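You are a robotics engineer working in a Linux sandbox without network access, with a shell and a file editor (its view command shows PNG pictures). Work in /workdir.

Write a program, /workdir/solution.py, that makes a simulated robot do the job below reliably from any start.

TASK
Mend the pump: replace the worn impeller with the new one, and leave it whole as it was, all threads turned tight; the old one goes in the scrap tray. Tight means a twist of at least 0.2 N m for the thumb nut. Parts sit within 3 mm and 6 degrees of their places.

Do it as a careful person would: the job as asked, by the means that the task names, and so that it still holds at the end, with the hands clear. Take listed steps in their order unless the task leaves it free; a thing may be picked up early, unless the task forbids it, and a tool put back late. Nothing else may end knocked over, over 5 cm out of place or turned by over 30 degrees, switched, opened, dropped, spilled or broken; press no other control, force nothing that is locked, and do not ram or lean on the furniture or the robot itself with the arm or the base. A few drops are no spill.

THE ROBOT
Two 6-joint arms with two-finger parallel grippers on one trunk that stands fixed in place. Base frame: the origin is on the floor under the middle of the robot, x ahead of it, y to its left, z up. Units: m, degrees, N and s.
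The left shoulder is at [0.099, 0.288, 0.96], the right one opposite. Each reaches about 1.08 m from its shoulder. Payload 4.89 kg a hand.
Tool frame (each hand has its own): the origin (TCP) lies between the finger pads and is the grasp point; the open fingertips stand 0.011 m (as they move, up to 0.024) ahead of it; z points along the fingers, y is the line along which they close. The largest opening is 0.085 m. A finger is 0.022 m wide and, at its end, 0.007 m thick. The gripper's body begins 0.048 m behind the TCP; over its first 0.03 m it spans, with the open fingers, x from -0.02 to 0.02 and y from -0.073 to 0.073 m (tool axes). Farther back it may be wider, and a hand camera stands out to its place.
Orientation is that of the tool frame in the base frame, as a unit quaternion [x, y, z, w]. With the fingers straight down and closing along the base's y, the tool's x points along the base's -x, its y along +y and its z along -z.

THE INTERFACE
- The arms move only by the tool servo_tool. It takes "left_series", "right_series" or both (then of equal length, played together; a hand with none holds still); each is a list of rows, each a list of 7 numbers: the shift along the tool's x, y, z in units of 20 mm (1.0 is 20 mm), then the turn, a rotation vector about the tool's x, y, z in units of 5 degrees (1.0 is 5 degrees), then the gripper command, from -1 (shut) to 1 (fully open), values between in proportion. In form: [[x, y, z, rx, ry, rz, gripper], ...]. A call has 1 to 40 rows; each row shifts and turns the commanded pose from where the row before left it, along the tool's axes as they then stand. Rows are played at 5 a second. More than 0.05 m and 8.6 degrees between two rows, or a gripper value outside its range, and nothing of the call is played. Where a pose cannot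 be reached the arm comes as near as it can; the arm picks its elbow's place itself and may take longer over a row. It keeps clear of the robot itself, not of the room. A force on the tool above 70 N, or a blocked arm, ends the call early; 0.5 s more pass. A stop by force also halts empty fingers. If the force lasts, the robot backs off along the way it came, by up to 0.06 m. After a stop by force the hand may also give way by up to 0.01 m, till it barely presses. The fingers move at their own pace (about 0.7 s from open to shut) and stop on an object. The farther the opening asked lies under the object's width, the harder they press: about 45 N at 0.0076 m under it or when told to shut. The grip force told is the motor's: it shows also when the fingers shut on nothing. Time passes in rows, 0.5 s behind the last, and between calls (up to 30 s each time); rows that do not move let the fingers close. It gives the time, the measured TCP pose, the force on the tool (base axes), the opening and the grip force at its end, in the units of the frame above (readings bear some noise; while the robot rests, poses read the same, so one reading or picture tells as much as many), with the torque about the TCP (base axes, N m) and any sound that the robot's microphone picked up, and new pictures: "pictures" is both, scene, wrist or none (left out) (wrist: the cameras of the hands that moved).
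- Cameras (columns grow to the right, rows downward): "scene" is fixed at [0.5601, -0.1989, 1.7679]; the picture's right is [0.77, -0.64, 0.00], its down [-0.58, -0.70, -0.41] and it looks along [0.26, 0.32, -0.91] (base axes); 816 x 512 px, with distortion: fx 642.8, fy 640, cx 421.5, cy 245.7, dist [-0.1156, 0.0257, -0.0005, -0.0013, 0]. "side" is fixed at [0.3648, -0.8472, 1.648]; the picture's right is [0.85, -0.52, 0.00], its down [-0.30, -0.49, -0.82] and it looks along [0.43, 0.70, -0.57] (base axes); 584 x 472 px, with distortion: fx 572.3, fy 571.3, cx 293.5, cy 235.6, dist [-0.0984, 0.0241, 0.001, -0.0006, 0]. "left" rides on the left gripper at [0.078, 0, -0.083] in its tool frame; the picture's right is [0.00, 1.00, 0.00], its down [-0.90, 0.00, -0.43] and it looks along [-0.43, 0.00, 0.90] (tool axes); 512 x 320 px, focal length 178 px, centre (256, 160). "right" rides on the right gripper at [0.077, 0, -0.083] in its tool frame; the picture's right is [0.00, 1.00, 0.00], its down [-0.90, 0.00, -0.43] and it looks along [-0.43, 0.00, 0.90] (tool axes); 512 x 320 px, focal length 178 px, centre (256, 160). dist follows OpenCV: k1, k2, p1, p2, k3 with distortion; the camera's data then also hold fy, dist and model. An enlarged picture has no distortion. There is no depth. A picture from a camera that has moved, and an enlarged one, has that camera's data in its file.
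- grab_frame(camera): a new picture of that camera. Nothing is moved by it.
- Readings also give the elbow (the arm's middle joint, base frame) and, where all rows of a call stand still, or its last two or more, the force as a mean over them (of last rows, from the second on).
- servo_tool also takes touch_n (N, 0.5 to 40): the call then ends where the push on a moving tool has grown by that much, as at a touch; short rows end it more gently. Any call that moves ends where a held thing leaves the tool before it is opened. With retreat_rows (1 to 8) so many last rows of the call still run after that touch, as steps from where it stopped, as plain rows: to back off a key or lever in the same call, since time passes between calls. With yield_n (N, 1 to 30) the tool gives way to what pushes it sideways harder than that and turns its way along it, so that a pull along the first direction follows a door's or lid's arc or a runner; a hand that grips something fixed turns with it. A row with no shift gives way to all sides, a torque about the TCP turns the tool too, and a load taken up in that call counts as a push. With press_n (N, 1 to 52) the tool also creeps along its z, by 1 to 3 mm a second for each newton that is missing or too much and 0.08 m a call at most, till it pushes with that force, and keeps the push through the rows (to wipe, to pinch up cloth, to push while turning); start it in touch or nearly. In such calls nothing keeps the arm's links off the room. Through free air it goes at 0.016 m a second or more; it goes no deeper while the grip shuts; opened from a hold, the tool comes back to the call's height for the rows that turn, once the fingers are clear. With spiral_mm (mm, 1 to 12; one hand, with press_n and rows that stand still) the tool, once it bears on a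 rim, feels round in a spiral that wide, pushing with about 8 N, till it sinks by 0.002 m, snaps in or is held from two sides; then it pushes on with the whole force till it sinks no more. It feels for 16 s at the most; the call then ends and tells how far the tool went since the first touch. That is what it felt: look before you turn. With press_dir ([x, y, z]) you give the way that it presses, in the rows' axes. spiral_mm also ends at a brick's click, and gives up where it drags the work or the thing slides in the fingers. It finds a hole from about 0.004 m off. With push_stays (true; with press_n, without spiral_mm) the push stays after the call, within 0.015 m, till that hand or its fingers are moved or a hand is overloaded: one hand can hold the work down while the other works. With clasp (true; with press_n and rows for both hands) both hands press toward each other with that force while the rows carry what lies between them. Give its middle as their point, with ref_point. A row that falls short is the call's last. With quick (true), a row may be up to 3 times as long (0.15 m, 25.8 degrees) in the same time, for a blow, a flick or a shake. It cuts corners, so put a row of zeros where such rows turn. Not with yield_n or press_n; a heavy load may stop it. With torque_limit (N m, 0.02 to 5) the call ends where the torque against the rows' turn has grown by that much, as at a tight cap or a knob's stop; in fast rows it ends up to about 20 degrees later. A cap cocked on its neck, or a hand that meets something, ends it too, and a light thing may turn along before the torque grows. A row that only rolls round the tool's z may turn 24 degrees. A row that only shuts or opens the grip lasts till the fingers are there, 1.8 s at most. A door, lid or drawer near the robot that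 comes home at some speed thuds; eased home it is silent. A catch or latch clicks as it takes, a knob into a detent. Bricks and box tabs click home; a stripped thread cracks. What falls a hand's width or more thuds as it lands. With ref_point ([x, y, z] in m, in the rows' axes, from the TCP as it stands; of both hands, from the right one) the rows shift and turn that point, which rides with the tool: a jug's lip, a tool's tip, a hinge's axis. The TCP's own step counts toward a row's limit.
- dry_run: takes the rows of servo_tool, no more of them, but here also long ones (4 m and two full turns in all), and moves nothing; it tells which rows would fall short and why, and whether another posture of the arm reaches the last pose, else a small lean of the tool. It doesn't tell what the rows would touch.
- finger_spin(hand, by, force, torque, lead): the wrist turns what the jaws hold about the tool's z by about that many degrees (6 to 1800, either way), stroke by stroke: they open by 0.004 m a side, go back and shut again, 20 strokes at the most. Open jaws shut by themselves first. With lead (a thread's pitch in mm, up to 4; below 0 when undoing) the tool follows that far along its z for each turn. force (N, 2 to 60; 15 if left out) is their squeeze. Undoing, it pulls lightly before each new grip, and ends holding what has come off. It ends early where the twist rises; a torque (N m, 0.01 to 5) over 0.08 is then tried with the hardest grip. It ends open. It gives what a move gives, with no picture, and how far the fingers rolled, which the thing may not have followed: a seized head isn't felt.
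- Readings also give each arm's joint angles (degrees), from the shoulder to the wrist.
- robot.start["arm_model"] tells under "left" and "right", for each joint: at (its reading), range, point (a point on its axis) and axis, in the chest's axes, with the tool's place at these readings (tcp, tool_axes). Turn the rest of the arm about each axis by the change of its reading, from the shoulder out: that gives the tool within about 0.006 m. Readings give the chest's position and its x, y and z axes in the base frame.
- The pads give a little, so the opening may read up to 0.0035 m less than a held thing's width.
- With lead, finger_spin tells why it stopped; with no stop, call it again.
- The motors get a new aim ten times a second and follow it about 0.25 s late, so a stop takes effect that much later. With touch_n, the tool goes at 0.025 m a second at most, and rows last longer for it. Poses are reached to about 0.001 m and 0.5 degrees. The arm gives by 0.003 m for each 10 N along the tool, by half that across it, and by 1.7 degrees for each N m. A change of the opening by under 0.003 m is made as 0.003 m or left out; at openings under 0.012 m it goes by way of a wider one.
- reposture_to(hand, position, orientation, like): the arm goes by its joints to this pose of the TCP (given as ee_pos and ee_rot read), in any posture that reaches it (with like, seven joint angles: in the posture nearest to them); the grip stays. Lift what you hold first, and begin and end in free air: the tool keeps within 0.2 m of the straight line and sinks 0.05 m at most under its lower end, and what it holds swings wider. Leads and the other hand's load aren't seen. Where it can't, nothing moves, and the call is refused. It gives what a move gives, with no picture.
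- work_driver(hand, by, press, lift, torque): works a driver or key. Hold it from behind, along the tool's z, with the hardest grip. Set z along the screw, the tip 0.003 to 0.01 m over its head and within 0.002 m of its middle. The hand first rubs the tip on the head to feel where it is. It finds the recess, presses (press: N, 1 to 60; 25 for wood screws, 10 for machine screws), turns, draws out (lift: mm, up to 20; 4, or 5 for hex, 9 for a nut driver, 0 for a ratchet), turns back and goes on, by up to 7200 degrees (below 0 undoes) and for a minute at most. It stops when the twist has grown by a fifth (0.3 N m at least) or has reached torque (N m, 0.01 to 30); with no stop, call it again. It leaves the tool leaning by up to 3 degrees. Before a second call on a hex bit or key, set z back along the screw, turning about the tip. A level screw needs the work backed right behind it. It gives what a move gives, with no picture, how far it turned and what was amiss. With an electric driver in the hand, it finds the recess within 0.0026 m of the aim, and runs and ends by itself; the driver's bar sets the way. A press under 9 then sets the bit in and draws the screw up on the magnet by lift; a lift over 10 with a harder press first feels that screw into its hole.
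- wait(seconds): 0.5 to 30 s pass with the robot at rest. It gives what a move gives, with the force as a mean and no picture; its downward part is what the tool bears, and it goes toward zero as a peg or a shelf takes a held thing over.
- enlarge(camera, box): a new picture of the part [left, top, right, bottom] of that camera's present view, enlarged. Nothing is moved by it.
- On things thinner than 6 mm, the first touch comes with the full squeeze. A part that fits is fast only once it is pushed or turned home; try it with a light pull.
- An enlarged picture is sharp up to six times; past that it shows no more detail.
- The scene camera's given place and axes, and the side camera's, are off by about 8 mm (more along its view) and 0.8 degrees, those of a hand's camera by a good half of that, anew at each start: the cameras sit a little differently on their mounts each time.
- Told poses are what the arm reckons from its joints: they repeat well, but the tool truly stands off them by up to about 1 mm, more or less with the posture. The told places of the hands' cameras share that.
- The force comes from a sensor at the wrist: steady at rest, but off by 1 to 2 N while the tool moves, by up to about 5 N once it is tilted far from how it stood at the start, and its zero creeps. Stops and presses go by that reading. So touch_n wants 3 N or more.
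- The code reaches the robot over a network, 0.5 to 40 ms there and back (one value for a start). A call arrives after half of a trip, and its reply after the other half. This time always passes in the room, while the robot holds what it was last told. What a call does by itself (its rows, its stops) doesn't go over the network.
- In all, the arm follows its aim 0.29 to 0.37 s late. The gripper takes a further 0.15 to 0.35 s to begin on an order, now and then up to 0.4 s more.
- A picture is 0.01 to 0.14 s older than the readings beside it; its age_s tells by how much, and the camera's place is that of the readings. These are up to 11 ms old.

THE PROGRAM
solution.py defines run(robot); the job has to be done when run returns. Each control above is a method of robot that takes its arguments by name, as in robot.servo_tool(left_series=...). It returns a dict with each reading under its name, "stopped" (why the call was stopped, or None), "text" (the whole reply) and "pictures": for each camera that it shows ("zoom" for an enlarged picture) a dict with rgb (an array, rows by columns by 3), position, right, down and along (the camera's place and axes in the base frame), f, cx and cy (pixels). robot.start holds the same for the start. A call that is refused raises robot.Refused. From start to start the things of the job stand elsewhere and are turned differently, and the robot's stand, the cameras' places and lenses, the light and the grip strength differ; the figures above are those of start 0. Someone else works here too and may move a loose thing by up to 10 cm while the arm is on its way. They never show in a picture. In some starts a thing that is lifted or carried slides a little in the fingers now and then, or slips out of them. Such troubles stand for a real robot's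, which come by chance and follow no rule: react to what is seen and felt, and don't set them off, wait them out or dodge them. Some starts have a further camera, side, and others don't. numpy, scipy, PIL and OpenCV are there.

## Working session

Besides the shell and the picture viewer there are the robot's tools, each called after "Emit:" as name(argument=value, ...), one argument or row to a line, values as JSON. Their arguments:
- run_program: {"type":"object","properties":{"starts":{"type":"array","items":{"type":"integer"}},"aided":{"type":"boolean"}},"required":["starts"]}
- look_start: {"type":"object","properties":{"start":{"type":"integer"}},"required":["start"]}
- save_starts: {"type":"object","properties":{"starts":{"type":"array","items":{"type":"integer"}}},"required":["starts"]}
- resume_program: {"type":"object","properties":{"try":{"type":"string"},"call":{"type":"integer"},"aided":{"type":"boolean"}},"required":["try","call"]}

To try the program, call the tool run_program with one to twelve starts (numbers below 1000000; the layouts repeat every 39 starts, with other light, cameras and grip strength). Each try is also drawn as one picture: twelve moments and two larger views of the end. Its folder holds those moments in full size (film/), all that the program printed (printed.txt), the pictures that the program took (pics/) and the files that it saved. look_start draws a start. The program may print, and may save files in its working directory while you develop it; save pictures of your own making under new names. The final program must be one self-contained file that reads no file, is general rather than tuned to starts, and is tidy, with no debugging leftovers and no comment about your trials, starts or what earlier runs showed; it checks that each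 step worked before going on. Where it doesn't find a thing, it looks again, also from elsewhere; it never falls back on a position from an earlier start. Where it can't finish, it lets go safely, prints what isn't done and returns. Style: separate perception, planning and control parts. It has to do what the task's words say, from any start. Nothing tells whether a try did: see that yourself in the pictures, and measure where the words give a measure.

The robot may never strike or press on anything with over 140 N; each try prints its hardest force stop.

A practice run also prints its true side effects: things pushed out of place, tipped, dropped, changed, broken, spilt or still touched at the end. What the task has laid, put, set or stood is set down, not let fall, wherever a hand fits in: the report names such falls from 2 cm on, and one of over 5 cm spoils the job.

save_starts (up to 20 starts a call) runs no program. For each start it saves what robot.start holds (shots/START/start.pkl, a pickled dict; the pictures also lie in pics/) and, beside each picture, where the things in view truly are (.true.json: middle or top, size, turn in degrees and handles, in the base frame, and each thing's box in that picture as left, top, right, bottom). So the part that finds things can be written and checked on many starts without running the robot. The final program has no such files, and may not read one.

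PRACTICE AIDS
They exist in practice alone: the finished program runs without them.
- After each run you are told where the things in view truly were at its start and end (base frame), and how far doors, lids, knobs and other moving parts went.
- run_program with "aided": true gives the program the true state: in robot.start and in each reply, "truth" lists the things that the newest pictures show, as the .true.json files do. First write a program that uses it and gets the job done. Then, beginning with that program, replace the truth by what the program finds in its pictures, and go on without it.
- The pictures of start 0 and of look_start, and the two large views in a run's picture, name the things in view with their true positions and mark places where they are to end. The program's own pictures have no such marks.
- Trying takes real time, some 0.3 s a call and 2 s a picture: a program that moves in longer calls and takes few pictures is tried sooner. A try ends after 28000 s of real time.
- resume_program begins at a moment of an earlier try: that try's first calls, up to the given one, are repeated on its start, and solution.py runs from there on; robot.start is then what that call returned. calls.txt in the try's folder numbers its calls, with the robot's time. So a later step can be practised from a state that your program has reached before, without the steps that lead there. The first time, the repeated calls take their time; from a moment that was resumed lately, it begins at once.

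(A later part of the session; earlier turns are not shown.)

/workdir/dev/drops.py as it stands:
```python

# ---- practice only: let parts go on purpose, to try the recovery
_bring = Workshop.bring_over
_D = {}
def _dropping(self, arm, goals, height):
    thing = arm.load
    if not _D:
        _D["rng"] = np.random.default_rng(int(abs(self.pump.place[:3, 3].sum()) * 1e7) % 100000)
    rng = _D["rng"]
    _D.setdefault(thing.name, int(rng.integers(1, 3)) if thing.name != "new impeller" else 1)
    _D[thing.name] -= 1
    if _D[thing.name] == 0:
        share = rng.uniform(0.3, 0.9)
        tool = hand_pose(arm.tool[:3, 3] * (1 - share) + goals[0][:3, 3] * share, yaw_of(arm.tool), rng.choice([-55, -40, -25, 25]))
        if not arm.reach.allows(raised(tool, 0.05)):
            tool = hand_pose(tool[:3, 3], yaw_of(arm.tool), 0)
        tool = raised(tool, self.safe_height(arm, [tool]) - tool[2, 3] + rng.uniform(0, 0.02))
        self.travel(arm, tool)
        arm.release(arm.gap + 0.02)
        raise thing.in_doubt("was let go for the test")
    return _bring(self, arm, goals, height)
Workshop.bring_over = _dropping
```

```bash
cd /workdir; ls; ls dev; wc -l src/*.py; cat dev/build.sh; python3 dev/names.py | head -40
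```

```text
data
dev
pics
runs
shots
solution.py
src
start0
G.pkl
G2.pkl
G3.pkl
G4.pkl
G5.pkl
build.sh
cases.pkl
col.py
dbg.py
drops.py
e1.py
e10.py
e11.py
e12.py
e13.py
e14.py
e15.py
e2.py
e3.py
e4.py
e5.py
e6.py
e7.py
e8.py
e9.py
edit.py
explib.py
g1.py
g2.py
g3.py
g4.py
geo.py
lg.sh
m.png
m1.png
m2.png
mont.py
montage.py
names.py
results.pkl
src_012
src_017
t1.py
t10.py
t11.py
t12.py
t13.py
t14.py
t15.py
t16.py
t17.py
t18.py
t19.py
t2.py
t20.py
t21.py
t22.py
t3.py
t4.py
t5.py
t6.py
t7.py
t8.py
t9.py
t_common.py
  238 src/a_shapes.py
  443 src/b_perception.py
  287 src/c_planning.py
  146 src/d_control.py
  598 src/e_job.py
 1712 total
#!/bin/bash
cd /workdir
cat src/[a-e]_*.py > solution.py
if [ "$1" != clean ]; then cat dev/dbg.py >> solution.py; fi
if [ "$1" = drops ]; then cat dev/drops.py >> solution.py; fi
python3 -c "import ast,sys; ast.parse(open('/workdir/solution.py').read())" && wc -l solution.py
unused local z in lines
unused local heading in lines
unused local x in lifted
unused local y in lifted
unused local z in lifted
unused local x in stacked
unused local y in stacked
unused local z in stacked
unused local lean in attitudes
unused local kernel in tumbled_candidates
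unused local shifts in tumbled_candidates
unused local place in errors
unused local mount in errors
unused local place in lambda
unused local play in find
unused local cell in find
unused local shape in calibrate
unused local pinch in find_in_fingers
unused local spot in resting_poses
unused local attitude in resting_poses
unused local reach in plan_release
unused local shape in plan_release
unused local hold in plan_release
unused local obstacles in plan_release
unused local position in any_yaw
unused local robot in __init__
unused local height in travel
unused local thing in spot_from_afar
unused local centre in spot_from_afar
unused local words in each
unused local step in each
unused run
```

```bash
cd /workdir; cat src/a_shapes.py
```

```text
"""Mend the pump: swap the worn impeller for the new one and screw the pump together again.

The parts of this file: poses, the shapes of the things, perception, planning, control, the job.
Lengths are in metres and angles in degrees; only the shapes are written down in millimetres.
"""
from dataclasses import dataclass
from functools import cache, partial
from itertools import chain, islice, product

import cv2
import numpy as np
from numpy.lib.stride_tricks import sliding_window_view
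from numpy.linalg import inv, norm
from scipy.spatial.transform import Rotation

MM = 0.001


class Setback(Exception):
    """A step went wrong in a way that another attempt may mend."""


class Unfinished(Exception):
    """The job cannot be finished."""


# ======================================================================================
# Poses (4 x 4 matrices)
# ======================================================================================

def pose(position=(0, 0, 0), turn=(0, 0, 0)):
    """The pose with this position and rotation vector."""
    matrix = np.eye(4)
    matrix[:3, :3] = Rotation.from_rotvec(np.radians(turn)).as_matrix()
    matrix[:3, 3] = position
    return matrix


def upright(position=(0, 0, 0), yaw=0.0):
    return pose(position, (0, 0, yaw))


def levelled(matrix, height=None):
    """The upright pose with the same yaw and position, or at another height."""
    return upright((*matrix[:2, 3], matrix[2, 3] if height is None else height), yaw_of(matrix))


def raised(matrix, height):
    return pose((0, 0, height)) @ matrix


def nudged(matrix, change):
    """The pose shifted by change[:3] and turned about its own origin by change[3:], in outer axes."""
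    result = pose(turn=change[3:]) @ matrix
    result[:3, 3] = matrix[:3, 3] + change[:3]
    return result


def apply(matrix, points):
    return np.asarray(points) @ matrix[:3, :3].T + matrix[:3, 3]


def turn_of(matrix):
    return np.degrees(Rotation.from_matrix(matrix[:3, :3]).as_rotvec())


def yaw_of(matrix):
    """The turn about the vertical, judged by the y axis, which a tilted hand keeps level."""
    return np.degrees(np.arctan2(-matrix[0, 1], matrix[1, 1]))


def tilt_of(tool):
    """How far a hand is tilted about its closing line, its tips forward and its camera down."""
    return np.degrees(np.arctan2(-tool[2, 0], -tool[2, 2]))


def lean_of(matrix):
    """The angle between the z axis and straight up."""
    return np.degrees(np.arccos(np.clip(matrix[2, 2], -1, 1)))


def apart(first, second):
    """The level distance between two poses."""
    return norm(first[:2, 3] - second[:2, 3])


def wrapped(angle, period=360.0):
    return (angle + period / 2) % period - period / 2


# ======================================================================================
# Shapes (origin in the middle of the foot, z up)
# ======================================================================================

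def arc(z, radius, centre=(0, 0), span=(0, 360)):
    """Points on a level arc, as rows of x, y, z and heading."""
    count = max(int(np.ptp(span) / 22), int(radius * np.radians(np.ptp(span)) / 2.5))
    angles = span[0] + (np.arange(count) + 0.5) / count * np.ptp(span)
    return np.c_[centre[0] + radius * np.cos(np.radians(angles)),
                 centre[1] + radius * np.sin(np.radians(angles)), np.full(count, z), angles + 90]


def lines(z, *corners, spacing=2.5):
    """Points on level lines from corner to corner, as rows of x, y, z and heading."""
    rows = []
    for start, end in zip(np.array(corners[:-1], float), np.array(corners[1:], float)):
        count = max(3, int(norm(end - start) / spacing))
        heading = np.degrees(np.arctan2(end[1] - start[1], end[0] - start[0]))
        rows += [[*(start + (i + 0.5) / count * (end - start)), z, heading] for i in range(count)]
    return np.array(rows)


def rectangle(z, half_x, half_y, corner=0.0, spacing=2.5):
    """Points on the straight sides of a level rectangle whose corners may be rounded."""
    x, y = half_x - corner, half_y - corner
    return around(2, lines(z, (half_x, -y), (half_x, y), spacing=spacing),
                  lines(z, (-x, half_y), (x, half_y), spacing=spacing))


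def around(count, *edges):
    """These edges repeated evenly round the z axis."""
    edges = np.vstack(edges)
    return np.vstack([np.c_[apply(upright(yaw=yaw), edges[:, :3]), edges[:, 3] + yaw]
                      for yaw in np.arange(count) * 360 / count])


def hidden_by_solids(solids, points, eye):
    """Which points have one of these upright cylinders between them and the eye."""
    start, way = points[:, None], (eye - points)[:, None]
    rise = np.where(abs(way[..., 2]) < 1e-6, 1e-6, way[..., 2])
    ends = (solids[:, 3] + 0.3 * MM - start[..., 2]) / rise, (solids[:, 4] - 0.3 * MM - start[..., 2]) / rise
    enter, leave = np.maximum(np.minimum(*ends), 0), np.maximum(*ends)
    to_axis = solids[:, :2] - start[..., :2]
    nearest = (to_axis * way[..., :2]).sum(-1) / ((way[..., :2] ** 2).sum(-1) + 1e-12)
    nearest = np.minimum(np.maximum(nearest, enter), leave)
    miss = norm(to_axis - nearest[..., None] * way[..., :2], axis=-1)
    return ((leave > enter) & (miss < solids[:, 2] - 0.4 * MM)).any(1)


class Shape:
    """What is known of a kind of thing: its sharp edges, its bulk and how it is held.

    solids: upright cylinders (x, y, radius, bottom, top) that stand for its bulk.
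    period: the turn after which it looks the same; 0 for a round thing.
    pinches: how thick it is where the fingers take it, and the height of their tips; from above, from beneath.
    face, redness: points on its surface and the range of log(red / green) there.
    softness: how far its edges may seem to be off.
    """

    def __init__(self, edges, solids, period, pinches=((0, 0),), face=None, redness=None, softness=0.35):
        edges = np.vstack(edges)
        self.points = edges[:, :3] * MM
        self.headings = edges[:, 3]
        self.tangents = np.c_[np.cos(np.radians(self.headings)), np.sin(np.radians(self.headings)),
                              np.zeros(len(edges))]
        self.solids = np.array(solids, float) * MM
        self.radius = norm(self.points[:, :2], axis=1).max()
        self.height = self.solids[:, 4].max()
        self.middle = np.array([0, 0, self.height / 2])
        self.period = period
        self.pinches = np.array(pinches) * MM
        self.width = self.pinches[0, 0]
        self.face = None if face is None else face[:, :3] * MM
        self.redness = redness
        self.softness = softness * MM

    def pinch(self, grip):
        """The thickness and tip height for a tool at this pose in the shape's frame."""
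        return self.pinches[-1 if grip[2, 2] > 0 else 0]

    def shows(self, points, place, eye):
        """Which of its own points the shape at this pose does not hide from the eye."""
        return ~hidden_by_solids(self.solids, points, apply(inv(place), eye))

    def resting(self, attitude, position):
        """The pose with this attitude, the middle over the position and the lowest point at its height."""
        offset = [*apply(attitude, self.middle)[:2], apply(attitude, self.points)[:, 2].min()]
        return pose(position - offset) @ attitude


def lifted(edges, x=0, y=0, z=0):
    return [edge + [x, y, z, 0] for edge in edges]


def stacked(solids, x=0, y=0, z=0):
    return [np.add(solid, [x, y, 0, z, z]) for solid in solids]


# Where the parts sit in the pump, whose spout points along its -x.
STUD_Y, STUD_TOP = 60, 90.5
IMPELLER_Z, PLATE_Z, COVER_Z, NUT_Z = 51.8, 62, 71, 76

NUT_EDGES = [arc(17.5, 13.05), arc(17.5, 3.2), arc(6.7, 13.4)]
NUT_SOLIDS = [(0, 0, 13.2, 6.7, 17.5), (0, 0, 7, 0, 6.7)]
COVER_EDGES = [arc(49.8, 17.05), arc(45.9, 21.05), arc(4.5, 40.05),
               around(2, arc(4.9, 10.35, (0, STUD_Y), (-30, 210)),
                      lines(4.9, (8.1, 41), (8.1, 52)), lines(4.9, (-8.1, 41), (-8.1, 52)))]
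SPOUT_EDGES = [lines(34.2, (-25, y), (-43, y), spacing=1) for y in (-11.8, 11.8)] + [
    lines(z, (x, -4), (x, 4), spacing=1) for x, z in ((-44.8, 47.5), (-47.5, 47.5), (-52, 45.7))]
COVER_SOLIDS = [(0, 0, 40, 0, 4.5), (0, 0, 21, 4.5, 45.9), (0, 0, 17, 45.9, 49.8),
                (-26, 0, 10.5, 23, 45), (-34, 0, 10.5, 23, 45), (-42, 0, 10.5, 23, 45),
                (0, STUD_Y, 10.3, 0, 4.5), (0, -STUD_Y, 10.3, 0, 4.5)]
IMPELLER_EDGES = [arc(0, 5.2), arc(0, 27), arc(2.7, 27), arc(28, 8.85), rectangle(28, 3.3, 3.3, spacing=1.5),
                  around(4, lines(14, (8.2, 10.2), (18.1, 20.1)), lines(14, (10.2, 8.2), (20.1, 18.1)))]
IMPELLER_SOLIDS = [(0, 0, 27, 0, 2.7), (0, 0, 8.85, 2.7, 28)]
BODY_EDGES = [rectangle(8, 80, 95, spacing=6),
              around(2, arc(10.7, 3.95, (68, 83)), arc(10.7, 3.95, (68, -83))),
              lines(8, (-50, 5.9), (-61.5, 5.9), (-61.5, 15), (-78.5, 0),
                    (-61.5, -15), (-61.5, -5.9), (-50, -5.9))]
BODY_SOLIDS = ([(0, 0, 40, 8, 67), (52, 0, 14, 8, 67), (70, 0, 12, 45, 67)]
               + [(0, y, radius, 8, top) for y in (-STUD_Y, STUD_Y) for radius, top in ((3, STUD_TOP), (10, 70))]
               + [(x, y, 36, 0, 8) for x in (-54, 0, 54) for y in (-68, -23, 23, 68)])
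IMPELLER_FACE = np.vstack([arc(28, 6.8), arc(0, 15)])

NUT = Shape(NUT_EDGES + [arc(0.4, 7), arc(0, 4.2), arc(6.7, 7.05)], NUT_SOLIDS, 0, [(26.4, 5), (26.4, 16)])
COVER = Shape(COVER_EDGES + SPOUT_EDGES + [around(2, arc(4.9, 3.4, (0, STUD_Y))), arc(0, 39.6), arc(0, 16.7)],
              COVER_SOLIDS, 360, [(42, 28), (80, 15)], np.vstack([arc(4.5, 32), arc(0, 32)]), (-0.15, 0.32))
PLATE = Shape([arc(5, 39), arc(8, 39), arc(24.2, 15.2), arc(24.2, 11.85), arc(0, 33), arc(0, 11.85)],
              [(0, 0, 33, 0, 5), (0, 0, 39, 5, 8), (0, 0, 15.2, 8, 24.2)], 0, [(30.2, 11), (78, 18)],
              np.vstack([arc(8, 27), arc(0, 22)]), (-3, -0.15))
NEW_IMPELLER = Shape(IMPELLER_EDGES, IMPELLER_SOLIDS, 90, [(18.2, 17), (54, 12.5)], IMPELLER_FACE, (-1, 0.32))
WORN_IMPELLER = Shape(IMPELLER_EDGES, IMPELLER_SOLIDS, 90, [(18.2, 17), (54, 12.5)], IMPELLER_FACE, (0.2, 3))
TRAY_FLOOR, TRAY_INSIDE = 4 * MM, np.array([58, 48]) * MM
TRAY = Shape([rectangle(25, 64.7, 54.7, 10, 4), rectangle(25, 62, 52, 10, 4), rectangle(5, 61, 51, 10, 6)],
             [(x, y, 2.4, 0, 25) for x, y, _, _ in rectangle(0, 63.5, 53.5, spacing=4)], 180,
             face=rectangle(4, 45, 35, spacing=10), redness=(0.55, 3), softness=1.5)
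PUMP_BODY = Shape(BODY_EDGES, BODY_SOLIDS, 360)
WHOLE_PUMP = Shape(BODY_EDGES + lifted(COVER_EDGES, z=COVER_Z)
                   + lifted(NUT_EDGES[:2], y=STUD_Y, z=NUT_Z) + lifted(NUT_EDGES[:2], y=-STUD_Y, z=NUT_Z),
                   BODY_SOLIDS + stacked(COVER_SOLIDS, z=COVER_Z)
                   + stacked(NUT_SOLIDS, y=STUD_Y, z=NUT_Z) + stacked(NUT_SOLIDS, y=-STUD_Y, z=NUT_Z), 360)


def finger_tip(gap):
    """How far the finger tips stand ahead of the TCP; the fingers swing on links as they shut."""
    return min(np.sqrt(57.15 ** 2 - (gap / MM / 2 - 4.9) ** 2) - 32, 24.3) * MM
```

```bash
cd /workdir; cat src/c_planning.py src/d_control.py
```

```text
# ======================================================================================
# Planning
# ======================================================================================

TILTS = (0, 10, -10, 18, -18, 26, -26, 32, -32)   # of the hand against the thing that it takes
ALL_TILTS = range(-178, 180, 5)
TILT_RANGE = (-62, 48)   # of the hand against the vertical
MAX_TWIST = 168          # of the wrist's last joint, either way
WIDE_OPEN = 85 * MM
HOVER = 0.06


@dataclass(eq=False)
class Thing:
    """A thing of the job: where it was last seen or left, and where it sits in the pump."""
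    name: str
    shape: Shape
    place: np.ndarray = None
    seat: np.ndarray = None
    lost: bool = False

    def middle(self):
        return apply(self.place, self.shape.middle)

    def outline(self):
        return apply(self.place, self.shape.points)

    def askew(self):
        return np.radians(lean_of(self.place)) * self.shape.radius > 2.5 * MM

    def in_doubt(self, what_happened):
        """Mark the thing as one to be looked for anew; gives the setback to raise."""
        self.lost = True
        return Setback(f"the {self.name} {what_happened}")

    def height_over_seat(self):
        return self.place[2, 3] - self.seat[2, 3]

    def over_seat(self):
        return (not self.lost and self.seat is not None and apart(self.place, self.seat) < 4 * MM
                and -4 * MM < self.height_over_seat() < 10 * MM)


def hand_pose(position, yaw, tilt=0.0):
    """Fingers down, the camera behind them as seen along the yaw, their tips tilted forward."""
    return upright(position, yaw) @ pose(turn=(0, 180 - tilt, 0))


def withdrawn(tool, distance):
    return tool @ pose((0, 0, -distance))


class Reach:
    """Where one arm can put its hand."""

    LINKS, WRIST_ASIDE, WRIST_AHEAD, HAND = 0.817, 0.134, 0.1, 0.242
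    EASY_RANGE = 0.87

    def __init__(self, start, side):
        first_joint = np.array(start["arm_model"][side]["point"][0])
        self.shoulder = np.array(start["chest position"]) + first_joint @ np.array(start["chest axes"])
        self.sense = 1 if side == "left" else -1

    def bearing(self, position):
        x, y = position[:2] - self.shoulder[:2]
        return np.degrees(np.arctan2(y, x))

    def plane(self, tool):
        """The bearing of the upright plane in which the arm's links lie."""
        wrist = apply(tool, (0, 0, -self.HAND))
        aside = np.arcsin(min(self.WRIST_ASIDE / norm(wrist[:2] - self.shoulder[:2]), 1))
        return self.bearing(wrist) + self.sense * np.degrees(aside)

    def twist(self, tool):
        return wrapped(yaw_of(tool) - self.plane(tool))

    def twisted(self, position, twist):
        """The upright hand pose at this position with the wrist's last joint at this angle."""
        return hand_pose(position, self.plane(hand_pose(position, 0)) + twist)

    def wrist_joints(self, tool):
        """The end of the forearm, and the middles of the wrist's joints from there to the hand."""
        aside = upright(yaw=self.plane(tool))[:3, 1]
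        ahead = np.cross(tool[:3, 2], aside)
        last = apply(tool, (0, 0, -self.HAND))
        first = last - self.WRIST_AHEAD * ahead / norm(ahead)
        return np.array([first + self.sense * self.WRIST_ASIDE * aside, first, last])

    def bulk(self, tool, body):
        """Points on the body, given in the tool's frame, and on the undersides of the wrist's housings."""
        undersides = [(x, y, -0.06) for x, y in product((-0.04, 0, 0.04), repeat=2)]
        return np.vstack([apply(tool, body), *(joint + undersides for joint in self.wrist_joints(tool))])

    def slack(self, tool):
        """How much shorter than the straight arm the links stand."""
        return self.LINKS - norm(self.wrist_joints(tool)[0] - self.shoulder)

    def allows(self, tool):
        return (min(self.slack(tool), self.slack(withdrawn(tool, 0.03))) > 7 * MM and abs(self.twist(tool)) < MAX_TWIST
                and self.wrist_joints(tool)[:, 2].min() > tool[2, 3] + 0.06)

    def drawn_in(self, tool):
        """The pose, moved toward the shoulder as far as it takes to reach it."""
        tool = tool.copy()
        inward = self.shoulder[:2] - tool[:2, 3]
        for _ in range(500):
            if self.slack(tool) > 6 * MM:
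                break
            tool[:2, 3] += inward / norm(inward) * MM
        return tool

    def way(self, start, goal, step, turn=8.0):
        """Poses from start to goal, in even steps and within reach, turning the way round that the wrist allows."""
        swing = self.twist(goal) - self.twist(start) + self.plane(goal) - self.plane(start)
        rest = turn_of(inv(start) @ upright(yaw=-swing) @ goal)
        shift = goal[:3, 3] - start[:3, 3]
        count = int(max(norm(shift) / step, (abs(swing) + norm(rest)) / turn) + 0.999) or 1
        between = [self.drawn_in(nudged(start @ pose(turn=share * rest), np.r_[share * shift, 0, 0, share * swing]))
                   for share in np.arange(1, count) / count]
        way = [start, *between, goal]
        longest = norm(np.diff([each[:3, 3] for each in way], axis=0), axis=1).max()
        return way if longest < 0.048 else self.way(start, goal, step / 2, turn / 2)


@cache
def hand_points(gap):
    """Points on the outside of the gripper and its camera, in the tool's frame."""
    tip, half = finger_tip(gap) / MM, gap / MM / 2
    slabs = [(tip, -11, 11, half + 8), (tip - 20, -11, 11, half + 11), (tip - 40, -18, 18, half + 21),
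             (-48, -20, 20, 73), (-78, -40, 40, 73), (-62, 58, 100, 22), (-100, -50, 100, 45), (-240, -60, 60, 60)]
    return np.array([(x, y, z) for z, x0, x1, y1 in slabs
                     for x in np.linspace(x0, x1, int((x1 - x0) / 14) + 2)
                     for y in np.linspace(-y1, y1, int(y1 / 7) + 2)]) * MM


def posts(things):
    """The things as upright cylinders: rows of x, y, radius and the height of the top."""
    rows = [np.zeros((0, 4))]
    for thing in things:
        if lean_of(thing.place) < 10:
            tops, radii = apply(thing.place, thing.shape.solids[:, [0, 1, 4]]), thing.shape.solids[:, 2]
        else:
            tops, radii = thing.outline()[::3], 4 * MM
        rows.append(np.insert(tops, 2, radii, axis=1))
    return np.vstack(rows)


def clearance(points, obstacles):
    near = (obstacles[:, :2] > points[:, :2].min(0) - 0.06) & (obstacles[:, :2] < points[:, :2].max(0) + 0.06)
    obstacles = obstacles[near.all(1)]
    beside = norm(points[:, None, :2] - obstacles[:, :2], axis=2) - obstacles[:, 2]
    return np.maximum(beside, points[:, None, 2] - obstacles[:, 3]).min(initial=1.0)


def travel_height(reach, way, body, obstacles, floor, margin=0.018):
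    """The lowest height of the TCP at which the body, given in the tool's frame, passes over everything."""
    height = -np.inf
    for tool in way:
        points = reach.bulk(tool, body)
        near = norm(points[:, None, :2] - obstacles[:, :2], axis=2) < obstacles[:, 2] + margin
        height = max(height, tool[2, 3] + (np.where(near, obstacles[:, 3], floor) - points[:, None, 2]).max())
    return height + margin


def resting_places(shape, centre, reach, obstacles, level):
    """Positions round the centre near which a fallen thing may lie: on the bench, or on or against an obstacle."""
    tile = 3.6 * shape.radius
    steps = tile * np.arange(-round(reach / tile), round(reach / tile) + 1)
    positions = []
    for xy in centre[:2] + list(product(steps, steps)):
        tops = obstacles[norm(obstacles[:, :2] - xy, axis=1) < obstacles[:, 2] + tile / 2, 3]
        heights = np.r_[level, tops, tops - shape.radius].clip(level) - level
        storeys = np.unique(np.round(heights / (0.3 * shape.radius)))
        positions += [np.r_[xy, level + storey * 0.3 * shape.radius] for storey in storeys]
    return positions


def hidden_share(thing, eye, obstacles):
    return hidden_by_solids(np.insert(obstacles, 3, 0, axis=1), thing.outline(), eye).mean()


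def opening_for(shape, grip):
    return min(shape.pinch(grip)[0] + 16 * MM, WIDE_OPEN)


def awkwardness(reach, shape, place, grip, obstacles):
    """A cost of having the open hand round a thing: infinite if it cannot be, high if it is close to something."""
    tool = place @ grip
    if not reach.allows(tool):
        return np.inf
    body = hand_points(opening_for(shape, grip))
    points = np.vstack([reach.bulk(tool, body), reach.bulk(withdrawn(tool, HOVER), body)])
    crowding = max(0.0, 0.015 - clearance(points, obstacles))
    digging = max(0.0, apply(place, shape.points)[:, 2].min() - points[:, 2].min())
    return abs(reach.twist(tool)) / 180 + 200 * crowding + 2000 * digging + 30 * max(0.0, 0.025 - reach.slack(tool))


def grip_pose(shape, yaw, tilt=0.0):
    """The tool's pose, in the thing's frame, that pinches it on its axis with the tips at their height."""
    pad, cos, sin = 6 * MM, np.cos(np.radians(tilt)), np.sin(np.radians(tilt))
    width, tip_height = shape.pinch(hand_pose((0, 0, 0), yaw, tilt))
    height = tip_height + pad * cos + np.copysign(11 * MM * sin, cos)
    return hand_pose((0, 0, height), yaw, tilt) @ pose((0, 0, pad - finger_tip(width)))


def grips(shape, tilt, spacing):
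    """Grip poses at this tilt from all round the thing. The cover is taken across its spout, or between its lugs."""
    def clear_of_palm(grip):
        x, _, z = apply(inv(grip), shape.points).T
        return ((abs(x) > 0.024) | (z > -0.044)).all()

    yaws = range(0, 360, spacing) if shape is not COVER else (0, 180) if abs(tilt) < 90 else (90, 270)
    return list(filter(clear_of_palm, (grip_pose(shape, yaw, tilt) for yaw in yaws)))


def righted(shape, grip):
    """The most upright attitude in which a thing held so can be set down with the hand clear of the bench."""
    body = hand_points(WIDE_OPEN)
    body = apply(grip, body[body[:, 2] < -0.045])
    for lean in sorted(range(-180, 180, 2), key=abs):
        attitude = pose(turn=lean * grip[:3, 1])
        if (TILT_RANGE[0] < tilt_of(attitude @ grip) < TILT_RANGE[1]
                and apply(attitude, body)[:, 2].min() > apply(attitude, shape.points)[:, 2].min() + 8 * MM):
            return attitude
    return upright()


def resting_poses(shape, hold, spot, yaws):
    """The poses in which a hand with these yaws sets the held thing down at the spot, as near upright as it can."""
    attitude = upright(yaw=-yaw_of(inv(hold))) @ righted(shape, inv(hold))
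    return [shape.resting(upright(yaw=yaw) @ attitude, spot) for yaw in yaws]


def plan_release(reach, shape, hold, goals, obstacles):
    """Of these poses for the held thing, the one that suits the arm best, and its cost."""
    costs = [awkwardness(reach, shape, goal, inv(hold), obstacles) for goal in goals]
    return goals[int(np.argmin(costs))], min(costs)


def plan_grasp(arms, thing, tilts, obstacles, goals=None, worst=np.inf):
    """The arm and grip pose that take the thing best, and can bring it upright or to one of the goals; or None."""
    shape, options = thing.shape, []
    for tilt in tilts:
        choices = grips(shape, tilt, 15 if lean_of(thing.place) < 1 else 5)
        attitude = righted(shape, choices[0]) if choices else None
        for grip in choices:
            tool = thing.place @ grip
            if TILT_RANGE[0] < tilt_of(tool) < TILT_RANGE[1]:
                cost = (max(abs(tilt_of(tool)), abs(tilt_of(attitude @ choices[0]))) / 12 + lean_of(attitude) / 6
                        + 5 * abs(tool[2, 1]) + (0.6 if shape.period and round(yaw_of(grip)) % 90 else 0))
                options += [(cost + 0.2 * rank, arm, grip) for rank, arm in enumerate(arms)]
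    best, best_cost = None, worst
    for cost, arm, grip in sorted(options, key=lambda option: option[0]):
        if cost < best_cost:
            cost += awkwardness(arm.reach, shape, thing.place, grip, obstacles)
        if cost < best_cost and goals is not None:
            cost += plan_release(arm.reach, shape, inv(grip), goals, obstacles[:0])[1]
        if cost < best_cost:
            best, best_cost = (arm, grip), cost
    return best


def any_yaw(position):
    return [upright(position, yaw) for yaw in range(0, 360, 15)]


def seat_poses(part):
    """The poses in which a part goes into its seat."""
    return [part.seat @ upright(yaw=yaw) for yaw in np.arange(0, 360, part.shape.period or 360)]


def free_spot(bench, shape, obstacles, reaches, near):
    """A roomy place on the bench that all these arms reach, not far from the given pose."""
    cells = bench.cells[::2, ::2].reshape(-1, 2)
    room, inland = bench.room[::2, ::2].ravel(), bench.inland[::2, ::2].ravel()
    farthest = np.max([norm(cells - reach.shoulder[:2], axis=1) for reach in reaches], axis=0)
    usable = (room > shape.radius) & (farthest < Reach.EASY_RANGE)
    cells, room, inland, farthest = cells[usable], room[usable], inland[usable], farthest[usable]
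    elbow_room = (norm(cells[:, None] - obstacles[:, :2], axis=2) - obstacles[:, 2]).min(1)
    merit = (np.minimum(elbow_room - shape.radius, 0.045) + 0.6 * np.minimum(room - shape.radius, 0.08)
             + 0.4 * np.minimum(inland, 0.21) - 0.08 * norm(cells - near[:2, 3], axis=1) - 0.15 * farthest)
    merit[np.minimum(room, elbow_room) < shape.radius + 0.008] = -np.inf
    if merit.max(initial=-np.inf) == -np.inf:
        raise Unfinished("there is no free place on the bench")
    return np.r_[cells[merit.argmax()], bench.height]


# ======================================================================================
# Control
# ======================================================================================

STROKE = 2 * MAX_TWIST
STROKE_RISE = 1 * MM * STROKE / 360
THREAD_LENGTH = 6.5 * MM
NUT_OPENING = NUT.width + 9 * MM   # wider fingers would brush the cover
SNUG, TIGHT = 0.15, 0.32           # N m


class Arm:
    """One arm: its moves, its fingers and what they hold."""

    def __init__(self, robot, side):
        self.robot, self.side = robot, side
        self.reach = Reach(robot.start, side)
        self.load, self.hold = None, None   # the held thing and its pose in the tool's frame
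        self._read(robot.start)
        self.aim = self.tool                # the commanded pose, from which the next row starts
        self.opening = min(self.gap, WIDE_OPEN)
        self.camera = HandCamera(robot, self)

    def _read(self, reply):
        self.tool = pose(reply[f"{self.side}_ee_pos"])
        self.tool[:3, :3] = Rotation.from_quat(reply[f"{self.side}_ee_rot"]).as_matrix()
        self.gap = reply[f"{self.side}_finger_gap"]
        self.force = np.array(reply[f"{self.side}_wrist_force"])
        self.torque = reply[f"{self.side}_ft_torque"][2]

    def _row(self, shift=(0, 0, 0), turn=(0, 0, 0)):
        return [*(float(value) / 0.02 for value in shift), *(float(value) / 5 for value in turn),
                float(self.opening) / 0.0425 - 1]

    def _rows_to(self, goal, step):
        way = self.reach.way(self.aim, goal, step)
        changes = [inv(before) @ after for before, after in zip(way, way[1:])]
        return [self._row(change[:3, 3], turn_of(change)) for change in changes]

    def _rolling_rows(self, angle, rise=0.0, pace=24.0):
        """Rows that turn the upright hand anticlockwise, seen from above, about its own axis."""
        count = int(abs(angle) / pace + 0.999) or 1
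        return [self._row((0, 0, -rise / count), (0, 0, -np.clip(angle / count, -pace, pace)))] * count

    def _play(self, rows, **options):
        """Play the rows; tells why they were stopped, if they were."""
        stopped = None
        while rows and not stopped:
            reply = self.robot.servo_tool(**{f"{self.side}_series": rows[:40]}, **options)
            self._read(reply)
            for row in np.array(rows[:40]):
                self.aim = self.aim @ pose(row[:3] * 0.02, row[3:6] * 5)
            rows, stopped = rows[40:], reply["stopped"]
            if stopped or "press_n" in options:
                self.aim = self.tool
            if self.load is not None:
                self.load.place = self.tool @ self.hold
                if self.gap < self.load.shape.pinch(inv(self.hold))[0] - 5 * MM:
                    thing, self.load = self.load, None
                    raise thing.in_doubt("slipped out of the fingers")
        return stopped

    def _heed_readings(self):
        """In free air the tool stands at its aim but for friction, so the readings correct the aim in part."""
        miss = inv(self.aim) @ self.tool
        part = 0.4 if norm(miss[:3, 3]) < 4 * MM else 1.0
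        self.aim = self.aim @ pose(part * miss[:3, 3], part * turn_of(miss))

    def move(self, goal, step=0.03):
        for _ in range(2):
            stopped = self._play(self._rows_to(goal, step) + [self._row()])
            if stopped or norm(self.force) > 12:
                raise Setback(f"the {self.side} hand ran into something")
            self._heed_readings()
            if norm(self.tool[:3, 3] - goal[:3, 3]) < 6 * MM:
                return
        raise Setback(f"the {self.side} hand did not get where it should")

    def settle(self, goal, tolerance=0.35 * MM):
        """Move, and correct until the readings agree with the goal."""
        for _ in range(4):
            self.move(goal, 0.015)
            if apart(self.tool, goal) < tolerance and norm(turn_of(inv(self.tool) @ goal)) < 0.6:
                return

    def feel(self, goal, step=2 * MM, force=5.0):
        """Move slowly toward the goal; tells whether something was touched on the way."""
        return bool(self._play(self._rows_to(goal, step), touch_n=force))

    def wriggle(self):
        """Press the held part down, feeling round for its hole."""
        self._play([self._row()] * 3, press_n=10, spiral_mm=3)

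    def set_fingers(self, opening):
        if min(opening, WIDE_OPEN) != self.opening:
            self.opening = min(opening, WIDE_OPEN)
            self._play([self._row()])

    def shut_on(self, thing):
        width = thing.shape.pinch(inv(thing.place) @ self.tool)[0]
        self.set_fingers(0.0)
        for _ in range(2):
            if -3.5 * MM < self.gap - width < 2 * MM:
                return
            self._play([self._row()] * 2)
        self.set_fingers(width + 9 * MM)
        raise thing.in_doubt("is not felt between the fingers")

    def take_up(self, thing):
        """Count the thing between the shut fingers as held."""
        self.load, self.hold = thing, inv(self.tool) @ thing.place
        self.hold[1, 3] = 0

    def release(self, opening):
        self.load = None
        self.set_fingers(opening)

    def regrip_nut(self, nut, twist):
        """Let go of a nut on its stud, wind the wrist to this twist, and grip it again."""
        position = apply(raised(nut.seat, nut.height_over_seat()) @ grip_pose(NUT, 0), (0, 0, 0))
        self.set_fingers(NUT_OPENING)
        now = self.reach.twist(self.aim)
        self._play(self._rows_to(self.reach.twisted(position, now), 5 * MM) + self._rolling_rows(twist - now))
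        self._heed_readings()
        self.shut_on(nut)

    def undo_stroke(self):
        """Turn the gripped nut one stroke up its thread, then pull lightly; tells whether it came free."""
        pull, height, force = 3 * MM, self.tool[2, 3] + STROKE_RISE, self.force[2]
        if self._play(self._rolling_rows(STROKE, STROKE_RISE) + [self._row((0, 0, -pull))] + [self._row()] * 2):
            raise Setback("the nut does not turn")
        if self.tool[2, 3] - height > 0.6 * pull and force - self.force[2] < 3:
            return True
        self._play([self._row((0, 0, pull))])
        return False

    def tighten_stroke(self):
        """Turn the gripped nut one stroke down its thread, pressing lightly; tells whether it became snug."""
        return bool(self._play([self._row((0, 0, MM))] + self._rolling_rows(-STROKE, -STROKE_RISE), torque_limit=SNUG))

    def tighten(self):
        """Turn the gripped nut slowly; tells whether it bears the twist, and whether it did so from the first."""
        twist, torque = self.reach.twist(self.tool), self.torque
        stopped = self._play(self._rolling_rows(-170, 0, 4.5), torque_limit=TIGHT)
        at_once = bool(stopped) and twist - self.reach.twist(self.tool) < 22
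        return at_once or abs(self.torque - torque) > 0.8 * TIGHT, at_once
```

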